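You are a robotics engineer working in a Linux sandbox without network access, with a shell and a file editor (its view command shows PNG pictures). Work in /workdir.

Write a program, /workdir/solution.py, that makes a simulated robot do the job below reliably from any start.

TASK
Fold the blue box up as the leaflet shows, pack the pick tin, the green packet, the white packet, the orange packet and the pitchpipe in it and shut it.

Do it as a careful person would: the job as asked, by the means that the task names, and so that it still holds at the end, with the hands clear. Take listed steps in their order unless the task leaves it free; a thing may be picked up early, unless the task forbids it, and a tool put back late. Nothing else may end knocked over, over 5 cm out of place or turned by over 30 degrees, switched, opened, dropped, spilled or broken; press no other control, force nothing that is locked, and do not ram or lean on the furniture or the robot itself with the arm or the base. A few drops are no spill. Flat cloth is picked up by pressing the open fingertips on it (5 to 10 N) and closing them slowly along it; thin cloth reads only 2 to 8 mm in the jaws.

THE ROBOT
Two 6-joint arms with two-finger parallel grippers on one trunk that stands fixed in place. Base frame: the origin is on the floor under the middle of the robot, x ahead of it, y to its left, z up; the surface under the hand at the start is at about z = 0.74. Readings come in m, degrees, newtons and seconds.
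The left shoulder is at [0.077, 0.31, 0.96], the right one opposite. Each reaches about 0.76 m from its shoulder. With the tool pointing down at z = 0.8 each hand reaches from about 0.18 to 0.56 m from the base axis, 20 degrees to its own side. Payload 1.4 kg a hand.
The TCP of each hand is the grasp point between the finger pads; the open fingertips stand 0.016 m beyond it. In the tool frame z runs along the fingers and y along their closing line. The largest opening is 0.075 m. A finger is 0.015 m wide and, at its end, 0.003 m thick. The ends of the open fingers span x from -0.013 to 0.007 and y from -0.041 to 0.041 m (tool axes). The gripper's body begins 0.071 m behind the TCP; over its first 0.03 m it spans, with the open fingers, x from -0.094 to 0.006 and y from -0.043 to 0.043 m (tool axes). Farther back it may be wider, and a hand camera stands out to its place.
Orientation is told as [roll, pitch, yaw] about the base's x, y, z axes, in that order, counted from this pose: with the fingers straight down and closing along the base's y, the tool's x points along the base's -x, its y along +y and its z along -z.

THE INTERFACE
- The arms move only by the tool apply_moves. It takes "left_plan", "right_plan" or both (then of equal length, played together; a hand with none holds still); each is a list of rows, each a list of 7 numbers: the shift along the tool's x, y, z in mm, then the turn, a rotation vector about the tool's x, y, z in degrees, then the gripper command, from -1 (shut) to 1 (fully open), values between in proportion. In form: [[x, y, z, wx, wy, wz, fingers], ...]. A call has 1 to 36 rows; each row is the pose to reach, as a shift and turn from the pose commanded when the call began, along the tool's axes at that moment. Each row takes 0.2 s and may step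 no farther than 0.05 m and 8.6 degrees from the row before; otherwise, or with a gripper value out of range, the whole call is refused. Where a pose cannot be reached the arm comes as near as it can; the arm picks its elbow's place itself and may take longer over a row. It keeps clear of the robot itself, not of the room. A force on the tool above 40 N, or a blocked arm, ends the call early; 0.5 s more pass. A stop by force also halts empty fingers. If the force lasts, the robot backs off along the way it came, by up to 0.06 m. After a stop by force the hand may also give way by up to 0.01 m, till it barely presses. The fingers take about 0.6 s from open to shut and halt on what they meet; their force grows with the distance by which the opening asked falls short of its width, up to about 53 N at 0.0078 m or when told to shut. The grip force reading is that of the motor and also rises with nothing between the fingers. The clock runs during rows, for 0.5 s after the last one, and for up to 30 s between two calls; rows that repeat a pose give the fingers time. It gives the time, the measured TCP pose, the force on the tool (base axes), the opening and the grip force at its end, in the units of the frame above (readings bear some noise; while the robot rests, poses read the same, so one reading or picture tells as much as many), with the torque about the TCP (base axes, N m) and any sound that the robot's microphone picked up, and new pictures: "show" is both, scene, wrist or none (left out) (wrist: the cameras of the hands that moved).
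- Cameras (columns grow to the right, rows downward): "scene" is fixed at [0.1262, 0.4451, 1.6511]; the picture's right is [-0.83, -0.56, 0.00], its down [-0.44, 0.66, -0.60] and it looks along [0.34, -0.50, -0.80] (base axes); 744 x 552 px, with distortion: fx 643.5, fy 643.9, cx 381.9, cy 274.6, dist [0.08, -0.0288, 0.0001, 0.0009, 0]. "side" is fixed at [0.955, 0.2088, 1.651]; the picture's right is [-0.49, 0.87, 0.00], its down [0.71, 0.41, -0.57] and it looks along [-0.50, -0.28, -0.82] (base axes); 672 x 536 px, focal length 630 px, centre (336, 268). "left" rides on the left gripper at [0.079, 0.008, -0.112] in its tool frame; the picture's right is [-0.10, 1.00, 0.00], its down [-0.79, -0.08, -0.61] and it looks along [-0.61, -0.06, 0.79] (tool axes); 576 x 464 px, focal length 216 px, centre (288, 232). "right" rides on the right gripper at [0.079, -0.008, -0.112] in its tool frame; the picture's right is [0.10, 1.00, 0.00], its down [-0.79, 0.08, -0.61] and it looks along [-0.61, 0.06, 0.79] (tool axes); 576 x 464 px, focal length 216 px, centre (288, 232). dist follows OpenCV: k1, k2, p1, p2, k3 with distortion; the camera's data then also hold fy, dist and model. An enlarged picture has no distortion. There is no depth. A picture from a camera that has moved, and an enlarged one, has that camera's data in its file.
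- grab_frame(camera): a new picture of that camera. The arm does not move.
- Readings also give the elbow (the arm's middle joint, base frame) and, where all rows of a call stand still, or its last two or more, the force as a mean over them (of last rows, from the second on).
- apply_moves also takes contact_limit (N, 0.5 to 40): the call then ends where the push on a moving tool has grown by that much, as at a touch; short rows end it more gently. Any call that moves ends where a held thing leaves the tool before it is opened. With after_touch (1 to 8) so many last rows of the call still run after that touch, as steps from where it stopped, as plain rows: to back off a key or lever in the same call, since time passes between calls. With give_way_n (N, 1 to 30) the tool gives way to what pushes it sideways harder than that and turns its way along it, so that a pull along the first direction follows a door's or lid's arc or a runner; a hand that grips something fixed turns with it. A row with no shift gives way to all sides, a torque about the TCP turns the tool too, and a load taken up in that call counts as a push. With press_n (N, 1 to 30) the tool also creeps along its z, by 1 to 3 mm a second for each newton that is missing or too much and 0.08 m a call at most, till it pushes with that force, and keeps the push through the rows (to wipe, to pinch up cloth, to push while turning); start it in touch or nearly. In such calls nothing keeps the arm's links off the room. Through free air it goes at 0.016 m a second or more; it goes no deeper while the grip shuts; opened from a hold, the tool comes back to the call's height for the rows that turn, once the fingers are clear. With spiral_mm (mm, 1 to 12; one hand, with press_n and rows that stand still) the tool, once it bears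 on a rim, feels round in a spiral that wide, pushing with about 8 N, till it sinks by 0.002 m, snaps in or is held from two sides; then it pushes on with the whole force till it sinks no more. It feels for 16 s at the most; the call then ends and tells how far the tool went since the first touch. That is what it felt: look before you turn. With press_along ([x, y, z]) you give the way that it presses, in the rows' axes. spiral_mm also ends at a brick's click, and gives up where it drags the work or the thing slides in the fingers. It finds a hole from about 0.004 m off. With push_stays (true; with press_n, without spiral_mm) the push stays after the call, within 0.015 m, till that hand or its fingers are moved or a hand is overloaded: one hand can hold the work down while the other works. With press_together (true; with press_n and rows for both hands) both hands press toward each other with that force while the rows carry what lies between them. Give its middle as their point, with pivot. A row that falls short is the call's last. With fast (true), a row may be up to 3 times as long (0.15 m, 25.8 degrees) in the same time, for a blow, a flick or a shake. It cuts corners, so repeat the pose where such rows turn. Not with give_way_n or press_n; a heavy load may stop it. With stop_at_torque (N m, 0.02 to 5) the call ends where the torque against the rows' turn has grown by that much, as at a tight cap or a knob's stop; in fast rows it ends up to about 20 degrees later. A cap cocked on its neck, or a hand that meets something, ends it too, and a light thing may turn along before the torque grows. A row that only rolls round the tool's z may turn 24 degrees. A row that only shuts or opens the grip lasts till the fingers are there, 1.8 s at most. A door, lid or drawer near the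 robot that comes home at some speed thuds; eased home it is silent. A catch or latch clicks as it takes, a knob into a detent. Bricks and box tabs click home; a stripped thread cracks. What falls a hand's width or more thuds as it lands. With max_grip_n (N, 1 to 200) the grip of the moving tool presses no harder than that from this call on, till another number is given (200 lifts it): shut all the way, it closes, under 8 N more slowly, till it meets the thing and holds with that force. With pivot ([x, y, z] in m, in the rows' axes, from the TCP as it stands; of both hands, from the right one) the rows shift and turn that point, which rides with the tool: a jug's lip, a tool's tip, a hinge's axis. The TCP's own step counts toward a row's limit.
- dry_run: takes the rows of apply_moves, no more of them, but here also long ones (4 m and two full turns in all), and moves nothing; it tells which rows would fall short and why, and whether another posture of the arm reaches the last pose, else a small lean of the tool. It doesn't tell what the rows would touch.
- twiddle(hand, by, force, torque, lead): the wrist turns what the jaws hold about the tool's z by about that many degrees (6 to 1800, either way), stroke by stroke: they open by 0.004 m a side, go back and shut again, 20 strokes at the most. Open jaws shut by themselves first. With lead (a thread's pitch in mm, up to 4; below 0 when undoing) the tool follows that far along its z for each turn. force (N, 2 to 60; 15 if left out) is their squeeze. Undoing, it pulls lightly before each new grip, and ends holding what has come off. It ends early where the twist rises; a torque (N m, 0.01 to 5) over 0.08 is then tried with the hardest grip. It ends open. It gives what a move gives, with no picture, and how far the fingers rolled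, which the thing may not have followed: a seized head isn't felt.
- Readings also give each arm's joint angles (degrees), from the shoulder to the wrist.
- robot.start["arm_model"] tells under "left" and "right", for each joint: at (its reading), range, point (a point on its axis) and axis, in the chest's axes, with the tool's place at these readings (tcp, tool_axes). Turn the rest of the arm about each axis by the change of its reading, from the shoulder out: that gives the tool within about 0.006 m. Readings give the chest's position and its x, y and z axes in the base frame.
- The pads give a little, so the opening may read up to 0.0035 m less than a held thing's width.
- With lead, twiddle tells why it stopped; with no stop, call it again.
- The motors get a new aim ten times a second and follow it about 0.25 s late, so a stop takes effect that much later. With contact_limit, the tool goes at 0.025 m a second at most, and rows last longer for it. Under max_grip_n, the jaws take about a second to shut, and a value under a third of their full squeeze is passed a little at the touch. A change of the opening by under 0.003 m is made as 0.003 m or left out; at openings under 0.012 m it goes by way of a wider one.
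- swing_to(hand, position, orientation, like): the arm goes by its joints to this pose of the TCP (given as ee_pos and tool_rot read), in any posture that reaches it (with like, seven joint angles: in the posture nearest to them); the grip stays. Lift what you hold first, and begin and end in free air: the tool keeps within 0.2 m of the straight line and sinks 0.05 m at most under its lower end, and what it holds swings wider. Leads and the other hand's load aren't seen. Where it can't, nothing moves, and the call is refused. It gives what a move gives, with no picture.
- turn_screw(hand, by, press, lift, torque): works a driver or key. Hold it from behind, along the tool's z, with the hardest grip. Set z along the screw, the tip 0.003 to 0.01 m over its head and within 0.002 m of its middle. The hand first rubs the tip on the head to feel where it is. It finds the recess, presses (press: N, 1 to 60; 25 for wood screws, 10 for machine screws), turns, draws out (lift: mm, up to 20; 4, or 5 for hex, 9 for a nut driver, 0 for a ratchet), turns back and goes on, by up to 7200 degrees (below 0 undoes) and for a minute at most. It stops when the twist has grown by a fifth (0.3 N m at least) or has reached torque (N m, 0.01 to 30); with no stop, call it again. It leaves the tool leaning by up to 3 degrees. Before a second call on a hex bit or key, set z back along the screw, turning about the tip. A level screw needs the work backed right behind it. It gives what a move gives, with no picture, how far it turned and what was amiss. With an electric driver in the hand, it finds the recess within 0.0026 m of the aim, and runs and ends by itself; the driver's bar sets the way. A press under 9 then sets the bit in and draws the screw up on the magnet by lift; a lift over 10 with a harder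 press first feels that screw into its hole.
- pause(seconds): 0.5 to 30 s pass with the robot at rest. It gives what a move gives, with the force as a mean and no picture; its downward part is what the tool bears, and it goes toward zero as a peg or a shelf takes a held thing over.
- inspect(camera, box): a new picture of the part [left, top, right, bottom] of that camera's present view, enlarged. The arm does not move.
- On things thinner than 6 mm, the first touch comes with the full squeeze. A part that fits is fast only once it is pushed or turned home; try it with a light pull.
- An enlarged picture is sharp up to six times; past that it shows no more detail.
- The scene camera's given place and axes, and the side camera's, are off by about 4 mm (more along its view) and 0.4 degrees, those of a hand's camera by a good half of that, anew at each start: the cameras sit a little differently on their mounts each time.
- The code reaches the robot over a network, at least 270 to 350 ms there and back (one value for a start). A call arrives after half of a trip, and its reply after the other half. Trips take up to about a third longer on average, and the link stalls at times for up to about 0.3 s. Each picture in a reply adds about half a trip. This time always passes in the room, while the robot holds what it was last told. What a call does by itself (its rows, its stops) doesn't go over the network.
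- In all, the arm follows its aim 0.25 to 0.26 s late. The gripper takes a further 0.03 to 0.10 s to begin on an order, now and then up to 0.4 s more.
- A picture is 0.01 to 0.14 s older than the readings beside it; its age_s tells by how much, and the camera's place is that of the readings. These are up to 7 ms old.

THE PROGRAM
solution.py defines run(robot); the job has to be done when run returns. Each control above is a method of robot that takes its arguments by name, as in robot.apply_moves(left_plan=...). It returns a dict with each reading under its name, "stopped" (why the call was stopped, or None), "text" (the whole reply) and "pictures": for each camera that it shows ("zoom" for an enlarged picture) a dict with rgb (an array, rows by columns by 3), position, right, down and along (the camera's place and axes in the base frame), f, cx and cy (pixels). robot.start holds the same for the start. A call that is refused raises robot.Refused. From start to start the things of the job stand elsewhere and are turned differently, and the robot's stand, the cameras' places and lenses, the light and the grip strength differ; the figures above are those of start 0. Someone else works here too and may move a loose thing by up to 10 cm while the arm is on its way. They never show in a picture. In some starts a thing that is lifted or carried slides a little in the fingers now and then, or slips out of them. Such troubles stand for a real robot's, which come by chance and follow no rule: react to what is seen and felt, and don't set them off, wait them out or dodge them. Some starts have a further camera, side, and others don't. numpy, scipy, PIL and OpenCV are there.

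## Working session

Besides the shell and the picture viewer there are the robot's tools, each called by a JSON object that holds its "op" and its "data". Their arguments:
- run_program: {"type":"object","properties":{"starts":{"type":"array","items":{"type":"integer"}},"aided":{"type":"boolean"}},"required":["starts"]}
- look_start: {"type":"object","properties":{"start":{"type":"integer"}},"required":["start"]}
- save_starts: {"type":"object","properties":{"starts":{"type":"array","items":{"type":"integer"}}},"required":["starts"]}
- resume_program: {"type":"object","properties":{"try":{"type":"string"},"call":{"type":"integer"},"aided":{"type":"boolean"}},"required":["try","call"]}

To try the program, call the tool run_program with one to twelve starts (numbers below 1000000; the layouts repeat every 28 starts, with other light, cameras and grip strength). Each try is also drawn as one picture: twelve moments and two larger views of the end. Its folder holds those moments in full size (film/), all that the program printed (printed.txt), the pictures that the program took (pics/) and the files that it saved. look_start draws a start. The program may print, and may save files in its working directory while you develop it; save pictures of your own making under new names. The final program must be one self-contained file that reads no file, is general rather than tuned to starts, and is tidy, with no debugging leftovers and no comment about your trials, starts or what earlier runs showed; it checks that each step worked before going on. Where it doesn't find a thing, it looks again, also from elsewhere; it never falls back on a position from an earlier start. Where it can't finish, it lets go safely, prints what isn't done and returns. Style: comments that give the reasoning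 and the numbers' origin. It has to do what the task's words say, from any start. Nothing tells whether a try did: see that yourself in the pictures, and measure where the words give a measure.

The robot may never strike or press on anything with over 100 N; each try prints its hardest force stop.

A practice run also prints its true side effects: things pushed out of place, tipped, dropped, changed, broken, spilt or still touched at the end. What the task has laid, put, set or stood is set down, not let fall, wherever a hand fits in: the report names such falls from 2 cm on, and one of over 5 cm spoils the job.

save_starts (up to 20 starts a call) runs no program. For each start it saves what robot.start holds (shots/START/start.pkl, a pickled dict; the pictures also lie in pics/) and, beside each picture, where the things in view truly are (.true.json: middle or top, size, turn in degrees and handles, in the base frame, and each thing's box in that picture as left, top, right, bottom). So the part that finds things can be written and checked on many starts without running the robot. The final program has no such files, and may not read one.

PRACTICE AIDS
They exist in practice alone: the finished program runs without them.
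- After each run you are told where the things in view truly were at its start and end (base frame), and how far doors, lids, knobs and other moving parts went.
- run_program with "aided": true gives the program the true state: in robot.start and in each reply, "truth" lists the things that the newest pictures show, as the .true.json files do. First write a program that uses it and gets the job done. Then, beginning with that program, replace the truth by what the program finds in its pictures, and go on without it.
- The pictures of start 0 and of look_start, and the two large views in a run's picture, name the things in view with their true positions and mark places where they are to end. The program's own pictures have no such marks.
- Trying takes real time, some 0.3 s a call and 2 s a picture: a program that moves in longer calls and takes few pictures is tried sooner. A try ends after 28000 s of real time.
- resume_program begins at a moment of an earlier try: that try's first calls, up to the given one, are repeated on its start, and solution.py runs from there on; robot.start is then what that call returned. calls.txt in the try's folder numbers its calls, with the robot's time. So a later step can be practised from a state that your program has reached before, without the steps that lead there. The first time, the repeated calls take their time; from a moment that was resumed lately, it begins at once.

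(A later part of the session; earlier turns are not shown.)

View /workdir/v/a.jpg

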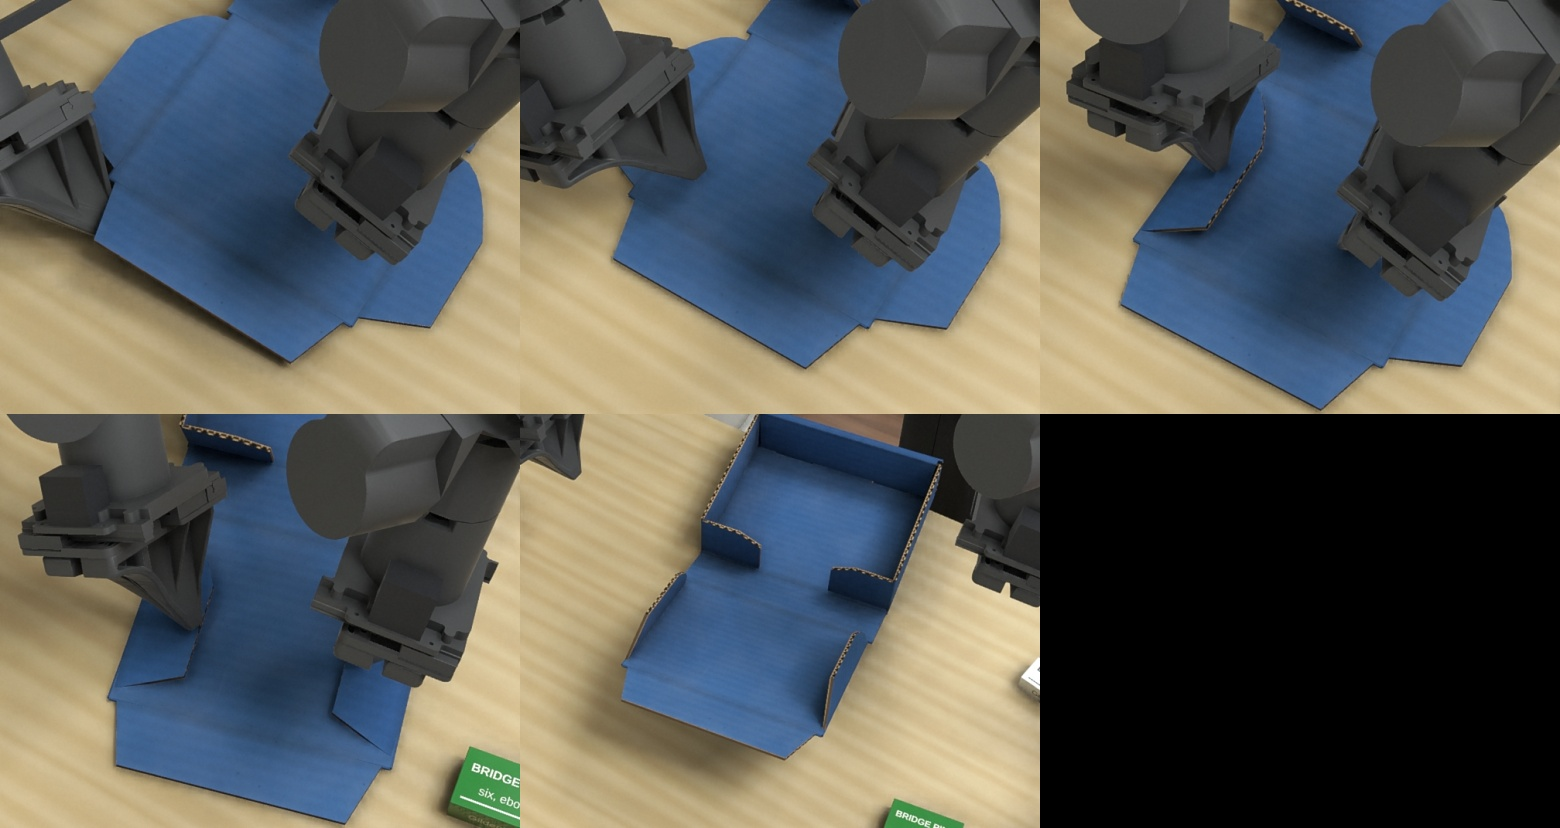

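```bash
cd /workdir && ls -la . src exp tools && cat b.sh last.sh
```

```text
.:
total 84
drwxr-xr-x 11 agent agent  4096 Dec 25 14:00 .
drwxr-xr-x 22 root  root   4096 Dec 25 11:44 ..
drwxr-xr-x  2 agent agent  4096 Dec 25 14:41 __pycache__
-rwxr-xr-x  1 agent agent    83 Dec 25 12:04 b.sh
drwxr-xr-x  3 agent agent  4096 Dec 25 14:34 exp
-rwxr-xr-x  1 agent agent   458 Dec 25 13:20 last.sh
drwxr-xr-x  2 agent agent  4096 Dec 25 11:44 pics
drwxr-xr-x 49 agent agent  4096 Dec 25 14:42 runs
drwxr-xr-x 34 agent agent  4096 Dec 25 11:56 shots
-rw-r--r--  1 agent agent 23112 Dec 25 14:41 solution.py
drwxr-xr-x  2 agent agent  4096 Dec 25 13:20 src
drwxr-xr-x  3 agent agent  4096 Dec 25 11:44 start0
drwxr-xr-x  2 agent agent  4096 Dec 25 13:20 tools
drwxr-xr-x  2 agent agent  4096 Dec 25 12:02 v

exp:
total 100
drwxr-xr-x  3 agent agent 4096 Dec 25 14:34 .
drwxr-xr-x 11 agent agent 4096 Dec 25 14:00 ..
-rw-r--r--  1 agent agent 4043 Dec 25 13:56 dev.py
-rw-r--r--  1 agent agent 1070 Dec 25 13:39 dr.py
-rw-r--r--  1 agent agent  851 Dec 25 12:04 e1.py
-rw-r--r--  1 agent agent  670 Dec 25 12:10 e2.py
-rw-r--r--  1 agent agent 1049 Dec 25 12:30 e3.py
-rw-r--r--  1 agent agent  879 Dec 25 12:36 e4.py
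-rw-r--r--  1 agent agent  833 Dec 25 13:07 e5.py
-rw-r--r--  1 agent agent 2147 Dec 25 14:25 lib.py
-rw-r--r--  1 agent agent 5604 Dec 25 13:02 rig0.py
-rw-r--r--  1 agent agent  833 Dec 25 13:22 s1.py
-rw-r--r--  1 agent agent 1378 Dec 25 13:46 s2.py
-rw-r--r--  1 agent agent 1477 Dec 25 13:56 s3.py
-rw-r--r--  1 agent agent 1789 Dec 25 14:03 s4.py
-rw-r--r--  1 agent agent  596 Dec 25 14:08 s5.py
-rw-r--r--  1 agent agent 1378 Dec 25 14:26 s6.py
-rw-r--r--  1 agent agent 2630 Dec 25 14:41 s7.py
-rw-r--r--  1 agent agent  342 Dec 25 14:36 s8.py
drwxr-xr-x  2 agent agent 4096 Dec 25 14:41 state
-rw-r--r--  1 agent agent 1574 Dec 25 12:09 t_cal.py
-rw-r--r--  1 agent agent 1957 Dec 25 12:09 t_cal2.py
-rw-r--r--  1 agent agent 1980 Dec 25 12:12 t_cal3.py
-rw-r--r--  1 agent agent  698 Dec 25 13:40 t_dry.py

src:
total 40
drwxr-xr-x  2 agent agent 4096 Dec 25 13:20 .
drwxr-xr-x 11 agent agent 4096 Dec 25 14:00 ..
-rw-r--r--  1 agent agent 4307 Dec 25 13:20 10_geom.py
-rw-r--r--  1 agent agent 4239 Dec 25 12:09 20_box.py
-rw-r--r--  1 agent agent 6241 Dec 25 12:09 30_vision.py
-rw-r--r--  1 agent agent 5746 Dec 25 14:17 40_hands.py

tools:
total 20
drwxr-xr-x  2 agent agent 4096 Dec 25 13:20 .
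drwxr-xr-x 11 agent agent 4096 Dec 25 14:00 ..
-rw-r--r--  1 agent agent 4718 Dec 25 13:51 fake.py
-rw-r--r--  1 agent agent 1548 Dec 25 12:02 u.py
#!/bin/bash
cd /workdir; cat "$@" > solution.py; python3 -m py_compile solution.py
#!/bin/bash
cd /workdir; d=$(ls -d runs/*|tail -1); echo $d; date +%T
for f in $d/state*.pkl; do [ -f $f ] && cp $f exp/state/$(basename $f|sed s/state//); done
[ -n "$1" ] && cut -c1-200 $d/printed.txt | tail -$1
python3 - $d <<'P'
import sys; sys.path.insert(0,'/workdir/tools')
from u import *
f=sorted(glob.glob(sys.argv[1]+'/pics/*zoom.png'))[1:][-9:]
if f: sheet(f,'/workdir/v/a.jpg',2 if len(f) in(2,4) else min(len(f),3),520); print(len(f),'pics')
P
```

```bash
cd /workdir && cat src/10_geom.py src/20_box.py src/30_vision.py src/40_hands.py
```

```text
import dataclasses
import itertools
import math

import cv2
import numpy as np
from scipy.optimize import least_squares
from scipy.spatial.transform import Rotation

MM = 1e-3
HANDS = ('left', 'right')
TOOL_DOWN = np.diag([-1.0, 1.0, -1.0])  # the tool's axes at roll = pitch = yaw = 0


# --------------------------------------------------------------------------- geometry

def rot(axis, degrees):
    """Rotation matrix about a unit axis (Rodrigues)."""
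    x, y, z = axis
    k = np.array([[0, -z, y], [z, 0, -x], [-y, x, 0]], float)
    a = math.radians(degrees)
    return np.eye(3) + math.sin(a) * k + (1 - math.cos(a)) * (k @ k)


def rot_z(degrees):
    return rot((0, 0, 1), degrees)


def rot_vec(degrees):
    return cv2.Rodrigues(np.radians(np.asarray(degrees, float)))[0]


def vec_rot(matrix):
    return Rotation.from_matrix(matrix).as_rotvec(degrees=True)


def pose(position=(0, 0, 0), axes=np.eye(3)):
    t = np.eye(4)
    t[:3, :3], t[:3, 3] = axes, position
    return t


def inverse(t):
    return pose(-t[:3, :3].T @ t[:3, 3], t[:3, :3].T)


def apply(t, points):
    return np.asarray(points, float) @ t[:3, :3].T + t[:3, 3]


def turn_about(point, axis, degrees):
    r = rot(axis, degrees)
    return pose(point - r @ point, r)


def unit(v):
    v = np.asarray(v, float)
    return v / np.linalg.norm(v, axis=-1, keepdims=True)


def wrap(degrees, period=360):
    return (degrees + period / 2) % period - period / 2


def blend(a, b, s):
    """The pose a share s of the way from a to b."""
    turn = vec_rot(a[:3, :3].T @ b[:3, :3])
    return pose(a[:3, 3] + s * (b[:3, 3] - a[:3, 3]), a[:3, :3] @ rot_vec(s * turn))


def gap(a, b):
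    """Distance (m) and turn (degrees) between two poses."""
    return np.linalg.norm(a[:3, 3] - b[:3, 3]), np.linalg.norm(vec_rot(a[:3, :3].T @ b[:3, :3]))


def read_pose(reply, hand):
    axes = Rotation.from_euler('xyz', reply[hand + '_tool_rot'], degrees=True).as_matrix()
    return pose(reply[hand + '_ee_pos'], axes @ TOOL_DOWN)


class Chain:
    """One arm's kinematics, from robot.start['arm_model'] (its third joint is a dummy)."""
    USED = [0, 1, 3, 4, 5, 6]

    def __init__(self, start, hand):
        model = start['arm_model'][hand]
        chest = pose(start['chest position'], np.array(start['chest axes']).T)
        self.at = np.array(model['at'])[self.USED]
        self.low, self.high = np.array(model['range'])[self.USED].T
        self.points = apply(chest, np.array(model['point'])[self.USED])
        self.axes = unit(np.array(model['axis'])[self.USED] @ chest[:3, :3].T)
        axes = Rotation.from_matrix(np.array(model['tool_axes']).T).as_matrix()
        self.tool = chest @ pose(model['tcp'], axes)

    def forward(self, q):
        """The tool's pose, and a point and the direction of each joint's axis."""
        t, points, axes = np.eye(4), [], []
        for point, axis, angle in zip(self.points, self.axes, q - self.at):
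            points.append(apply(t, point))
            axes.append(t[:3, :3] @ axis)
            t = t @ turn_about(point, axis, angle)
        return t @ self.tool, np.array(points), np.array(axes)

    def guess(self, goal):
        """A posture near the one for this pose: the arm turned toward it, the wrist rolled."""
        toward = goal[:3, 3] - 0.2 * goal[:3, 2] - self.points[0]
        swing = math.degrees(math.atan2(toward[1], toward[0]))
        yaw = math.degrees(math.atan2(-goal[0, 1], goal[1, 1]))
        return np.array([swing, 35, 110, 25, 90, np.clip(wrap(swing - yaw), -110, 110)])

    def solve(self, goal, q, margin=2.0):
        """Joint angles for a pose by damped least squares, and whether they reach it."""
        q = np.array(q, float)
        for _ in range(40):
            t, points, axes = self.forward(q)
            turn = np.radians(vec_rot(goal[:3, :3] @ t[:3, :3].T))
            error = np.r_[goal[:3, 3] - t[:3, 3], 0.2 * turn]
            if np.linalg.norm(error) < 1e-4:
                return q, True
            jac = np.vstack([np.cross(axes, t[:3, 3] - points).T, 0.2 * axes.T])
            step = np.degrees(np.linalg.solve(jac.T @ jac + 1e-5 * np.eye(6), jac.T @ error))
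            step *= min(1.0, 25 / np.abs(step).max())
            q = np.clip(q + step, self.low + margin, self.high - margin)
        return q, False


# --------------------------------------------------------------------------- the box

# The blank in its own frame, in mm, measured in rectified close-ups: the origin is on the table
# under the floor's middle, x points to the lid, y to the left. The creases lie in the middle of
# the card's thickness. A panel is (parent, point on its crease, the crease's direction, outline);
# a positive angle lifts it off the table.
CARD = 3.0


def make_panels():
    def both_halves(half):
        return half + [(x, -y) for x, y in reversed(half)]

    panels = {
        'floor': (None, None, None, both_halves([(-71.5, 86.5), (71.5, 86.5)])),
        'front': ('floor', (-71.5, 0), (0, 1), both_halves([(-118.6, 87.5), (-71.5, 87.5)])),
        'top': ('front', (-118.6, 0), (0, 1), both_halves([(-125.3, 83.4), (-118.6, 83.4)])),
        'inner': ('top', (-125.3, 0), (0, 1), both_halves(
            [(-170.7, 29), (-173.7, 31), (-173.7, 63), (-170.7, 65), (-170.7, 80.4), (-125.3, 83.2)])),
        'back': ('floor', (71.5, 0), (0, -1), both_halves([(71.5, 86.5), (119, 86.5)])),
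        'lid': ('back', (119, 0), (0, -1), both_halves([(119, 81.8), (251.5, 81.8)])),
        'flap': ('lid', (251.5, 0), (0, -1), both_halves([(251.5, 76.5), (289.9, 65)])),
    }
    for side, s in (('left', 1), ('right', -1)):
        def mirrored(points):
            return [(x, s * y) for x, y in points][::s]

        panels[side + ' side'] = ('floor', (0, s * 86.5), (s, 0), mirrored(
            [(-69, 86.5), (-69, 133.2), (69, 133.2), (69, 86.5)]))
        panels[side + ' front ear'] = (side + ' side', (-68, 0), (0, 1), mirrored(
            [(-128.4, 89.4), (-128.4, 121), (-108.3, 131.4), (-68, 131.4), (-68, 89.4)]))
        panels[side + ' back ear'] = (side + ' side', (68, 0), (0, -1), mirrored(
            [(68, 89.4), (68, 131.4), (103, 131.4), (122.4, 121), (122.4, 89.4)]))
        panels[side + ' wing'] = ('lid', (0, s * 81.8), (s, 0), mirrored(
            [(125, 81.8), (126.8, 90.3), (131.6, 97.4), (140.2, 104.8), (151.6, 112.4),
             (167.5, 120.3), (229.4, 120.3), (244.3, 81.8)]))
    return {name: (parent, point and np.array([*point, CARD / 2]) * MM,
                   axis and np.array([*axis, 0.0]), np.array(outline, float) * MM)
            for name, (parent, point, axis, outline) in panels.items()}


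PANELS = make_panels()
SLOTS = [np.array([(-67, s * 29), (-62.8, s * 29), (-62.8, s * 66), (-67, s * 66)])[::s] * MM
         for s in (1, -1)]


def panel_poses(angles):
    """For each panel, the motion from its place in the flat blank to its folded place."""
    poses = {}
    for name, (parent, point, axis, _) in PANELS.items():
        poses[name] = np.eye(4) if parent is None else \
            poses[parent] @ turn_about(point, axis, angles.get(name, 0.0))
    return poses


def inside(outline, xy):
    """Which points lie within an outline (crossing count)."""
    a, b = outline, np.roll(outline, -1, 0)
    x, y = xy[..., 0, None], xy[..., 1, None]
    crossing = a[:, 0] + (y - a[:, 1]) * (b[:, 0] - a[:, 0]) / (b[:, 1] - a[:, 1] + 1e-12)
    return (((a[:, 1] > y) != (b[:, 1] > y)) & (x < crossing)).sum(-1) % 2 == 1


def rim_samples(spacing=0.004):
    """Points along each panel's rim: (points, outward directions, is it a cut and not a crease)."""
    rims = {}
    for name, (*_, outline) in PANELS.items():
        points, outward = [], []
        for loop in [outline] + (SLOTS if name == 'floor' else []):
            for a, b in zip(loop, np.roll(loop, -1, 0)):
                n = int(np.linalg.norm(b - a) / spacing)
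                points += [a + (b - a) * (i + 0.5) / n for i in range(n)]
                outward += [unit([a[1] - b[1], b[0] - a[0]])] * n
        points, outward = np.array(points), np.array(outward)
        beyond = points + 0.0012 * outward
        crease = np.any([inside(other[3], beyond) for key, other in PANELS.items()
                         if key != name and key != 'floor'], 0)
        if name != 'floor':
            crease |= inside(PANELS['floor'][3], beyond)
        zeros = np.zeros((len(points), 1))
        rims[name] = np.hstack([points, zeros + CARD / 2 * MM]), np.hstack([outward, zeros]), ~crease
    return rims


RIMS = rim_samples()


# --------------------------------------------------------------------------- pictures

class View:
    """A picture with its camera. `pose` has the picture's right, down and along as its axes."""

    def __init__(self, picture, name=''):
        self.name, self.rgb = name, np.asarray(picture['rgb'])
        axes = np.array([picture['right'], picture['down'], picture['along']]).T
        self.pose = pose(picture['position'], Rotation.from_matrix(axes).as_matrix())
        self.focal = np.array([picture['f'], picture.get('fy', picture['f'])])
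        # The given centre counts from the picture's corner, array indices from a pixel's middle.
        self.centre = np.array([picture['cx'], picture['cy']]) - 0.5
        self.dist = np.array(picture.get('dist', np.zeros(5)), float)
        smooth = cv2.GaussianBlur(self.rgb.astype(np.float32), (0, 0), 0.7)
        self.smooth = smooth
        self.blue = smooth[..., 2] - smooth[..., 0]
        self.tint = self.blue / (smooth.sum(2) + 20)
        grey = (np.abs(self.tint) < 0.07).astype(np.uint8)
        grey = cv2.morphologyEx(grey, cv2.MORPH_OPEN, np.ones((5, 5), np.uint8))
        self.hidden = cv2.dilate(grey, np.ones((5, 5), np.uint8)).astype(np.float32)

    def pixels(self, local):
        """Pixels of points given in the camera's own frame."""
        xy = local[..., :2] / np.maximum(local[..., 2:], 1e-3)
        if self.dist.any():
            k1, k2, p1, p2, k3 = self.dist
            x, y = xy[..., 0], xy[..., 1]
            r = np.minimum(x * x + y * y, 1.5)
            s = 1 + r * (k1 + r * (k2 + r * k3))
            xy = np.stack([x * s + 2 * p1 * x * y + p2 * (r + 2 * x * x),
                           y * s + p1 * (r + 2 * y * y) + 2 * p2 * x * y], -1)
        return xy * self.focal + self.centre

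    def project(self, points):
        return self.pixels(apply(inverse(self.pose), points))

    def rays(self, pixels):
        """Directions, in the camera's own frame, of the rays through these pixels."""
        pixels = np.asarray(pixels, float)
        xy = (pixels - self.centre) / self.focal
        ones = np.ones(xy.shape[:-1] + (1,))
        for _ in range(5 if self.dist.any() else 0):
            xy = xy + (pixels - self.pixels(np.concatenate([xy, ones], -1))) / self.focal
        return np.concatenate([xy, ones], -1)

    def on_level(self, pixels, z):
        """Where the rays through these pixels meet the level z."""
        d = self.rays(pixels) @ self.pose[:3, :3].T
        return self.pose[:3, 3] + d * ((z - self.pose[2, 3]) / d[..., 2:])

    def within(self, pixels, margin=2):
        size = np.array(self.rgb.shape[1::-1])
        return np.all((pixels > margin) & (pixels < size - 1 - margin), -1)


def sample(image, pixels):
    """Interpolated values at an array of pixels (rows x columns x 2)."""
    pixels = np.asarray(pixels, np.float32)
    return cv2.remap(image, pixels[..., 0], pixels[..., 1], cv2.INTER_LINEAR,
                     borderMode=cv2.BORDER_REPLICATE)


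def first_hit(to_camera, rays):
    """Index and depth of the panel whose face each ray meets first (-1: none)."""
    depth, index = np.full(len(rays), np.inf), np.full(len(rays), -1)
    for i, (name, t) in enumerate(to_camera.items()):
        back = inverse(t)
        eye, d = back[:3, 3], rays @ t[:3, :3]
        face = CARD * MM if eye[2] > 0 else 0.0
        along = (face - eye[2]) / (d[:, 2] + 1e-12)
        xy = eye[:2] + along[:, None] * d[:, :2]
        hit = (along > 0) & (along < depth) & inside(PANELS[name][3], xy)
        if name == 'floor':
            hit &= ~(inside(SLOTS[0], xy) | inside(SLOTS[1], xy))
        depth[hit], index[hit] = along[hit], i
    return index, depth


def visible_rims(view, to_camera):
    """The rim points at which the picture should turn from blue to something else."""
    names, points, pixels, normals, cut_width = [], [], [], [], []
    for i, (name, t) in enumerate(to_camera.items()):
        rim, outward, cut = RIMS[name]
        eye = inverse(t)[:3, 3]
        up = np.array([0, 0, math.copysign(CARD / 2 * MM, eye[2])])
        local = apply(t, rim + up)
        at = view.pixels(local)
        along = view.pixels(apply(t, rim + up + 0.001 * np.cross(outward, [0, 0, 1]))) - at
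        normal = unit(along[:, ::-1] * [1, -1] + 1e-9)
        out = ((view.pixels(apply(t, rim + up + 0.001 * outward)) - at) * normal).sum(1)
        normal *= np.sign(out)[:, None]
        width = ((view.pixels(apply(t, rim - up)) - at) * normal).sum(1)
        keep = view.within(at, 4) & (local[:, 2] > 0.03) & (np.abs(out) > 0.12)
        names.append(np.full(keep.sum(), i))
        points.append((rim + up)[keep])
        pixels.append(at[keep])
        normals.append(normal[keep])
        cut_width.append(np.where(cut, width, 0)[keep])
    names, points, pixels, normals, cut_width = map(np.concatenate, (names, points, pixels, normals, cut_width))
    own = first_hit(to_camera, view.rays(pixels - 1.2 * normals))[0] == names
    free = first_hit(to_camera, view.rays(pixels + 2.0 * normals))[0] < 0
    free &= first_hit(to_camera, view.rays(pixels + 4.0 * normals))[0] < 0
    keep = own & (free | (cut_width > 2.0))
    return names[keep], points[keep], pixels[keep], normals[keep]


def find_rims(view, pixels, normals, reach):
    """How far along each normal the blue ends (px), and whether that was found."""
    steps = np.arange(-reach - 2, reach + 2.01, 0.5)
    line = pixels[:, None] + steps[None, :, None] * normals[:, None]
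    blue, tint, hidden = (sample(image, line) for image in (view.blue, view.tint, view.hidden))
    fall = blue[:, 2:-4 - 0] - blue[:, 6:]
    fall = blue[:, 2:-6] - blue[:, 6:-2]
    before = blue[:, :-8]
    good = (tint[:, :-8] > 0.12) & (fall > 0.35 * before) & (hidden[:, 4:-4] + hidden[:, 8:] < 0.1)
    good[:, 1:-1] &= (fall[:, 1:-1] >= fall[:, :-2]) & (fall[:, 1:-1] >= fall[:, 2:])
    good[:, [0, -1]] = False
    offsets = steps[4:-4]
    best = np.argmin(np.where(good, np.abs(offsets), 1e9), 1).clip(1, len(offsets) - 2)
    rows = np.arange(len(pixels))
    a, b, c = (fall[rows, best + k] for k in (-1, 0, 1))
    fine = np.clip(0.25 * (a - c) / (a - 2 * b + c - 1e-6), -0.25, 0.25)
    return offsets[best] + fine, good[rows, best]


# --------------------------------------------------------------------------- the hands

TIP = pose([0, 0, 14.5 * MM])  # the fingers' ends, seen from the TCP
OPEN = 75.0
# N m per radian, from how far each joint gave way while a hand pressed on the table.
STIFFNESS = np.array([260, 350, 200, 48, 15, 11.0])
SIGN = {'left': 1, 'right': -1}
OTHER = {'left': 'right', 'right': 'left'}


class Trouble(Exception):
    """A step did not work."""


@dataclasses.dataclass(frozen=True)
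class Tip:
    """Where the fingers' ends are to be, in a frame that lies on the table (mm, degrees, N)."""
    place: tuple
    lean: tuple = (0, 0)  # how far the wrist leans toward the frame's x and y
    yaw: float = 0.0  # at 0 the fingers close along y, and the camera stands out toward -x
    width: float = 0.0
    finger: int = 0  # place is that of the pad on the tool's +y or -y side; 0: midway between them
    push: tuple = (0, 0, 0)  # on the work
    carry: np.ndarray = None  # how the frame itself is to be moved, with the hand on it

    def but(self, **changes):
        return dataclasses.replace(self, **changes)

    def shifted(self, *by):
        return self.but(place=np.add(self.place, by), push=(0, 0, 0))

    def pose(self, frame):
        nod, tilt, _ = rot_z(-self.yaw) @ [*self.lean, 0]
        axes = rot_z(self.yaw) @ rot((1, 0, 0), -tilt) @ rot((0, 1, 0), nod) @ TOOL_DOWN
        middle = self.place - axes[:, 1] * self.finger * self.width / 2
        return (frame if self.carry is None else frame @ self.carry) @ pose(middle * MM, axes)


class Hands:
    """Moves the hands to true poses: it allows for the joints' offsets and for their softness."""

    def __init__(self, robot):
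        self.robot, self.reply = robot, robot.start
        self.chain = {h: Chain(robot.start, h) for h in HANDS}
        self.offset = {h: np.zeros(6) for h in HANDS}
        self.aim = {h: read_pose(robot.start, h) for h in HANDS}
        self.opening = {h: self.width(h) for h in HANDS}

    def width(self, hand):
        return self.reply[hand + '_grip_width'] / MM

    def joints(self, hand):
        """The joint angles as read, made exact from the finer reading of the pose."""
        coarse = np.array(self.reply[hand + '_joint angles'])[Chain.USED]
        return self.chain[hand].solve(read_pose(self.reply, hand), coarse, margin=-2)[0]

    def tip(self, hand):
        return self.chain[hand].forward(self.joints(hand) + self.offset[hand])[0] @ TIP

    def posture(self, hand, tip, frame):
        """The joint readings that give this tip, or None where the arm doesn't reach it."""
        chain = self.chain[hand]
        goal = tip.pose(frame) @ inverse(TIP)
        q, ok = chain.solve(goal, chain.guess(goal), margin=-5)
        if ok and any(tip.push):
            _, points, axes = chain.forward(q)
            arms = np.cross(axes, apply(goal @ TIP, [0, tip.finger * tip.width / 2 * MM, 0]) - points)
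            q = q + np.degrees(arms @ (frame[:3, :3] @ tip.push) / STIFFNESS)
        q = q - self.offset[hand]
        return q if ok and np.all((q > chain.low + 0.5) & (q < chain.high - 0.5)) else None

    def command(self, hand, tip, frame):
        q = self.posture(hand, tip, frame)
        if q is None:
            raise Trouble(f'the {hand} hand does not reach {np.round(tip.pose(frame)[:3, 3], 3)}')
        return self.chain[hand].forward(q)[0]

    def go(self, frame, ways, step=30.0, turn=8.0, dwell=0.0, **options):
        """Lead the hands in step through their lists of tips, by at most `step` mm a row."""
        rows = {h: [] for h in ways}
        last = {h: (self.aim[h], self.opening[h]) for h in ways}
        for k in range(max(map(len, ways.values()))):
            tips = {h: way[min(k, len(way) - 1)] for h, way in ways.items()}
            goal = {h: (self.command(h, tip, frame), tip.width) for h, tip in tips.items()}
            count = 1
            for h in ways:
                shift, angle = gap(last[h][0] @ TIP, goal[h][0] @ TIP)
                # The jaws close by some 25 mm in a row's time; 15 leaves them a reserve.
                count = max(count, shift / MM / step, angle / turn,
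                            abs(max(goal[h][1], 0) - max(last[h][1], 0)) / min(step, 15))
            for share in np.arange(1, math.ceil(count) + 1) / math.ceil(count):
                for h in ways:
                    (a, wide_a), (b, wide_b) = last[h], goal[h]
                    rows[h].append((blend(a, b, share), wide_a + share * (wide_b - wide_a)))
            last = goal
        self.play({h: r + [r[-1]] * round(dwell / 0.2) for h, r in rows.items()}, **options)

    def grip(self, hand, width, force=200, dwell=0.4):
        self.play({hand: [(self.aim[hand], width)] * (1 + round(dwell / 0.2))}, max_grip_n=force)

    def play(self, rows, **options):
        for first in range(0, len(next(iter(rows.values()))), 36):
            plans = {}
            for h in rows:
                steps = [(inverse(self.aim[h]) @ t, w) for t, w in rows[h][first:first + 36]]
                plans[h + '_plan'] = [[*(t[:3, 3] / MM).tolist(), *vec_rot(t[:3, :3]).tolist(),
                                       float(np.clip(2 * w / OPEN - 1, -1, 1))] for t, w in steps]
                self.aim[h], self.opening[h] = rows[h][first:first + 36][-1]
            self.reply = self.robot.apply_moves(**plans, **options)
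            if self.reply['stopped'] or 'out of reach' in self.reply['text']:
                self.aim = {h: read_pose(self.reply, h) for h in HANDS}
                if 'left the tool' not in (self.reply['stopped'] or ''):
                    raise Trouble(self.reply['stopped'] or 'an arm fell short')
                print('   (left the tool)')
                return
```

```bash
cd /workdir && cat exp/dev.py exp/lib.py exp/s1.py exp/s2.py
```

```text
# ---- dev only
np.set_printoptions(suppress=True,linewidth=200)
OFF0={'left':np.array([0.96,-0.59,1.37,-2.32,1.68,0.79]),'right':np.array([0.73,-0.56,1.09,-2.01,1.43,-0.5])}
import pickle,time,os
ABBR={'left side':'ls','right side':'rs','left front ear':'lfe','right front ear':'rfe','left back ear':'lbe','right back ear':'rbe','front wall':'front','wall top':'top','inner wall':'inner','back wall':'back','lid':'lid','left lid wing':'lw','right lid wing':'rw'}
class Counted:
    """counts calls, as calls.txt does"""
    def __init__(s,robot,n=0): s.r=robot; s.n=n; s.start=dict(robot.start); s.Refused=robot.Refused
    def __getattr__(s,k):
        f=getattr(s.r,k)
        def g(**kw):
            r=f(**kw); s.n+=1; s.last=r
            for l in r['text'].split('\n'):
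                if 'short' in l or 'sound' in l or 'heard' in l: print('   !',l[:200])
            return r
        return g
class Dev:
    def __init__(s,robot,n=0,start=0):
        st=pickle.load(open(f'/workdir/shots/{start}/start.pkl','rb')); s.st=st
        s.fake=type(robot).__name__=='Fake'; s.robot=Counted(robot,n); s.robot.start.setdefault('arm_model',st['arm_model'])
        s.hands=Hands(s.robot); s.hands.offset=OFF0; s.seen={}; s.setbox()
        if n and s.fake:
            for h in HANDS:
                t=Tip((0,SIGN[h]*110,110),(-10,SIGN[h]*10)); robot.q[h]=s.hands.posture(h,t,s.box); robot.T[h]=s.hands.aim[h]=s.hands.command(h,t,s.box)
        elif n:
            f=f'/workdir/exp/state/{n}.pkl'
            for k in range(n,n-4,-1):
                f=f'/workdir/exp/state/{k}.pkl'
                if os.path.exists(f): break
            if os.path.exists(f): s.hands.aim,s.hands.opening,s.seen,s.box=pickle.load(open(f,'rb'))
            else: print('no state')
            for h in HANDS:
                if gap(s.hands.aim[h],read_pose(s.hands.reply,h))[0]>0.03: print('resync',h); s.hands.aim[h]=read_pose(s.hands.reply,h)
    def truth(s): return {t['name']:t for t in s.hands.reply.get('truth',[])}
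    def setbox(s):
        bx=s.truth().get('blue box')
        if bx: s.box=pose([*bx['centre'][:2],0.74],rot_z(bx['yaw']+90))
    def rep(s,tag=''):
        if s.fake: return s.robot.r.report(tag)
        r=s.hands.reply; tr=s.truth(); bx=tr.get('blue box',{}); ch=''
        for k,t in tr.items():
            if 'now' in t:
                k=ABBR.get(k[9:],k[9:])
                if abs(t['now']-s.seen.get(k,0))>=1.5: ch+=f" {k}:{t['now']:.0f}"; s.seen[k]=t['now']
        o=''
        for h in HANDS:
            p=(inverse(s.box)@s.hands.tip(h))[:3,3]*1000
            if p[2]<120: o+=f" {h[0]}({p[0]:.0f},{p[1]:.0f},{p[2]:.0f})w{s.hands.width(h):.0f}F{tuple(int(round(x)) for x in s.box[:3,:3].T@r[h+'_ft_force'])}".replace(', ',',')
        c=apply(inverse(s.box),bx['centre'])*1000 if bx else [0,0,0]
        dy=wrap(bx.get('yaw',0)+90-math.degrees(math.atan2(s.box[1,0],s.box[0,0])))
        print(s.robot.n,tag,o,(f"box({c[0]:.0f},{c[1]:.0f},{c[2]:.0f}){dy:.0f}/{bx.get('tilt')}" if max(abs(c[0]),abs(c[1]),abs(dy),c[2]-2)>1.5 else ''),ch)
        s.save()
    def go(s,tag=None,step=30,turn=8,dwell=0,**ways):
        ways={h:(w if isinstance(w,list) else [w]) for h,w in ways.items()}
        try: s.hands.go(s.box,ways,step,turn,dwell)
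        except Trouble as e:
            print('TROUBLE',tag,e)
            if not s.fake: s.rep(tag); raise
        if tag is not None: s.rep(tag)
        elif not s.fake: s.save()
    def save(s): pickle.dump((s.hands.aim,s.hands.opening,s.seen,s.box),open(f'state{s.robot.n}.pkl','wb'))
    def z(s,cam,p,w):
        if s.fake: return
        pic=s.st['pictures'][cam]; d=apply(s.box,np.array(p)*MM)-pic['position']; z=d@pic['along']
        u=pic['cx']+pic['f']*(d@pic['right'])/z; v=pic['cy']+pic['f']*(d@pic['down'])/z; w=w*MM*pic['f']/z; H,W=pic['rgb'].shape[:2]
        s.robot.inspect(camera=cam,box=[max(0,int(u-w)),max(0,int(v-w*.75)),min(W,int(u+w)),min(H,int(v+w*.75))])
    def w(s,h,box=(60,20,516,360)):
        if not s.fake: s.robot.inspect(camera=h,box=list(box))
def on_panel(name,angles,a,b,off):
    return apply(panel_poses(angles)[name],np.array([a,b,-off])*MM)/MM
def hold(d,h,p=(0,50),lean=26,f=22,yaw=0,la=-5):
    s=SIGN[h]; t=Tip((p[0],s*p[1],3),(la,s*lean),-s*yaw)
    d.go(**{h:[t.shifted(0,0,20)]})
    d.go('hold',step=8,**{h:[t,t.but(push=(0,0,-f))]})
    return t
def plift(d,h,edge,out,yaw,grip=15,p0=13,p1=22,extra=(0,0),top=(15,30),name=None,high=70):
    """edge: point on the panel's free edge; out: outward direction"""
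    H=d.hands; out=np.array(out,float); finger=-int(np.sign((rot_z(yaw)[:2,1]@out)))
    def L(roll,z,f=0,w=72,cmd=None):
        p=np.array(edge)+out*(5-72+(72-w)/2)
        return Tip((*p,z),tuple(-roll*out+extra),yaw,w,finger,(0,0,-f))
    d.go(**{h:[L(0,high),L(-5,12)]})
    d.go('down',step=8,**{h:[L(-5,4),L(-5,4,p0)]})
    H.grip(h,0,grip); d.rep('shut'); w=H.width(h)
    ang=0
    if w>36:
        for ang in top:
            t=L(ang,3,p1,w); H.play({h:[(blend(H.aim[h],H.command(h,t,d.box),k/3),0) for k in(1,2,3)]+[(H.command(h,t,d.box),0)]*(10 if ang==top[-1] else 0)}); d.rep(ang)
            if H.width(h)<36: break
    H.opening[h]=w
    d.go(**{h:L(ang,10,0,w).but(width=72)},dwell=0.4)
    d.go('lifted',**{h:L(ang/2,high)})
def pinch_side(d,h,a=5,nod=-8,s=None):
    s=s or SIGN[h]; H=d.hands
    t=Tip((a,s*86.5,3),(nod,0),0,30)
    d.go(**{h:[t.shifted(0,s*2,65),t.shifted(0,0,10)]})
    t=t.but(place=(a,s*86.5,6),lean=(nod,0),width=0)
    d.go('pinch',step=8,**{h:[t.but(width=16),t.but(width=10,push=(0,0,-10)),t.but(push=(0,0,-14))]},dwell=0.4)
    return t
FINGERS=np.array([(x,s*np.interp(d,(0,22,30,40,60),(2.5,6,7,11,20)),-d) for d in range(0,61,2) for x in np.linspace(-6-.93*d,6,2+d//6) for s in(1,-1)])
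def behind(name,angles,a,b,lean,force=0,names=None,yaw=0):
    """shut fingers that touch a panel's outer face, their end at (a,b) of the flat blank"""
    T=panel_poses(angles)[name]; t=Tip(apply(T,np.array([a,b,0])*MM)/MM,lean,yaw)
    P=apply(inverse(T)@t.pose(np.eye(4)),FINGERS*MM)
    m=np.any([inside(PANELS[n][3],P[:,:2]) for n in names or [name]],0)
    return t.but(place=t.place-T[:3,2]*P[m,2].max()/MM,push=force*T[:3,2])
def side_way(s):
    W=[]
    for b,z,lean,n,th in ((130,5,25,0,20),(119,20,25,3,45),(101,28,22,4,70),(90,33,18,5,90),(75,35,14,6,115),(63,28,10,9,140)):
        t=math.radians(th); f=(0,-s*n*math.sin(t),min(0,n*math.cos(t)))
        W.append(Tip((0,s*b,z),(0,s*lean),push=f))
    return W
def run(robot):
    d=Dev(robot,40); H=d.hands
    d.rep('start')
    both=lambda f:{h:f(SIGN[h]) for h in HANDS}
    d.go('over',**both(lambda s:Tip((0,s*148,70),(0,s*25))))
    d.go('down',step=20,**both(lambda s:Tip((0,s*145,6),(0,s*25))))
    d.go('70',step=8,**both(lambda s:side_way(s)[:3]))
    d.go('140',step=8,dwell=3,**both(lambda s:side_way(s)[3:]))
    d.z('side',(0,0,20),200)
    d.go('off',step=15,**both(lambda s:[Tip((0,s*80,42),(0,s*12)),Tip((0,s*105,50),(0,s*15)),Tip((0,s*120,90),(0,s*15))]))
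    d.z('side',(0,0,20),200)
def ear_way(h,e):
    s=SIGN[h]; r=44 if e<0 else 41
    def t(psi,z,lean,f=0,r=r):
        a=math.radians(psi)
        return Tip((e*(68+r*math.cos(a)),s*(89-r*math.sin(a)),z),(-16 if e>0 else -np.clip(8+psi/3,5,26),s*lean),push=(-e*f*math.sin(a),-s*f*math.cos(a),0))
    first=t(-22,9,30,r=50)
    return [first.shifted(0,15*s,55),first,t(0,9,30),t(20,10,30,1.5),t(40,12,30,3),t(60,19,24,4),t(80,27,16,4),t(100,32,8,4),t(118,23,0,4),t(135,14,-2,5,38)],[t(115,12,0),t(90,11,8),t(65,11,12),t(45,12,15),t(45,70,15)]
def hold(d,h,p=(0,50),lean=26,f=22):
    s=SIGN[h]; t=Tip((p[0],s*p[1],3),(-5,s*lean))
    d.go(**{h:[t.shifted(0,0,20)]})
    d.go('hold',step=8,**{h:[t,t.but(push=(0,0,-f))]})
    return t
def run(robot):
    d=Dev(robot,47); H=d.hands
    for h in HANDS:
        o=OTHER[h]; s=SIGN[h]
        d.go(**{o:[Tip((0,-s*60,80),(0,-s*25)),Tip((-20,-s*30,70),(0,-s*26))],h:Tip((0,s*120,85),(-10,s*20))})
        for e in(-1,1):
            W,back=ear_way(h,e)
            t=hold(d,o,(-35 if e<0 else 12,28)); d.setbox()
            d.go('in',**{h:W[:2]})
            for k in ((2,5),(5,7),(7,8),(8,9)):
                d.go(k,step=10,**{h:W[k[0]:k[1]]}); 
            d.go('squeeze',step=10,dwell=3,**{h:W[-1]})
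            d.go('off',step=15,**{h:back})
            d.go(**{o:t.shifted(0,0,20)})
        d.go(**{o:t.shifted(0,0,70)})
        d.z('side',(0,0,20),170)
```

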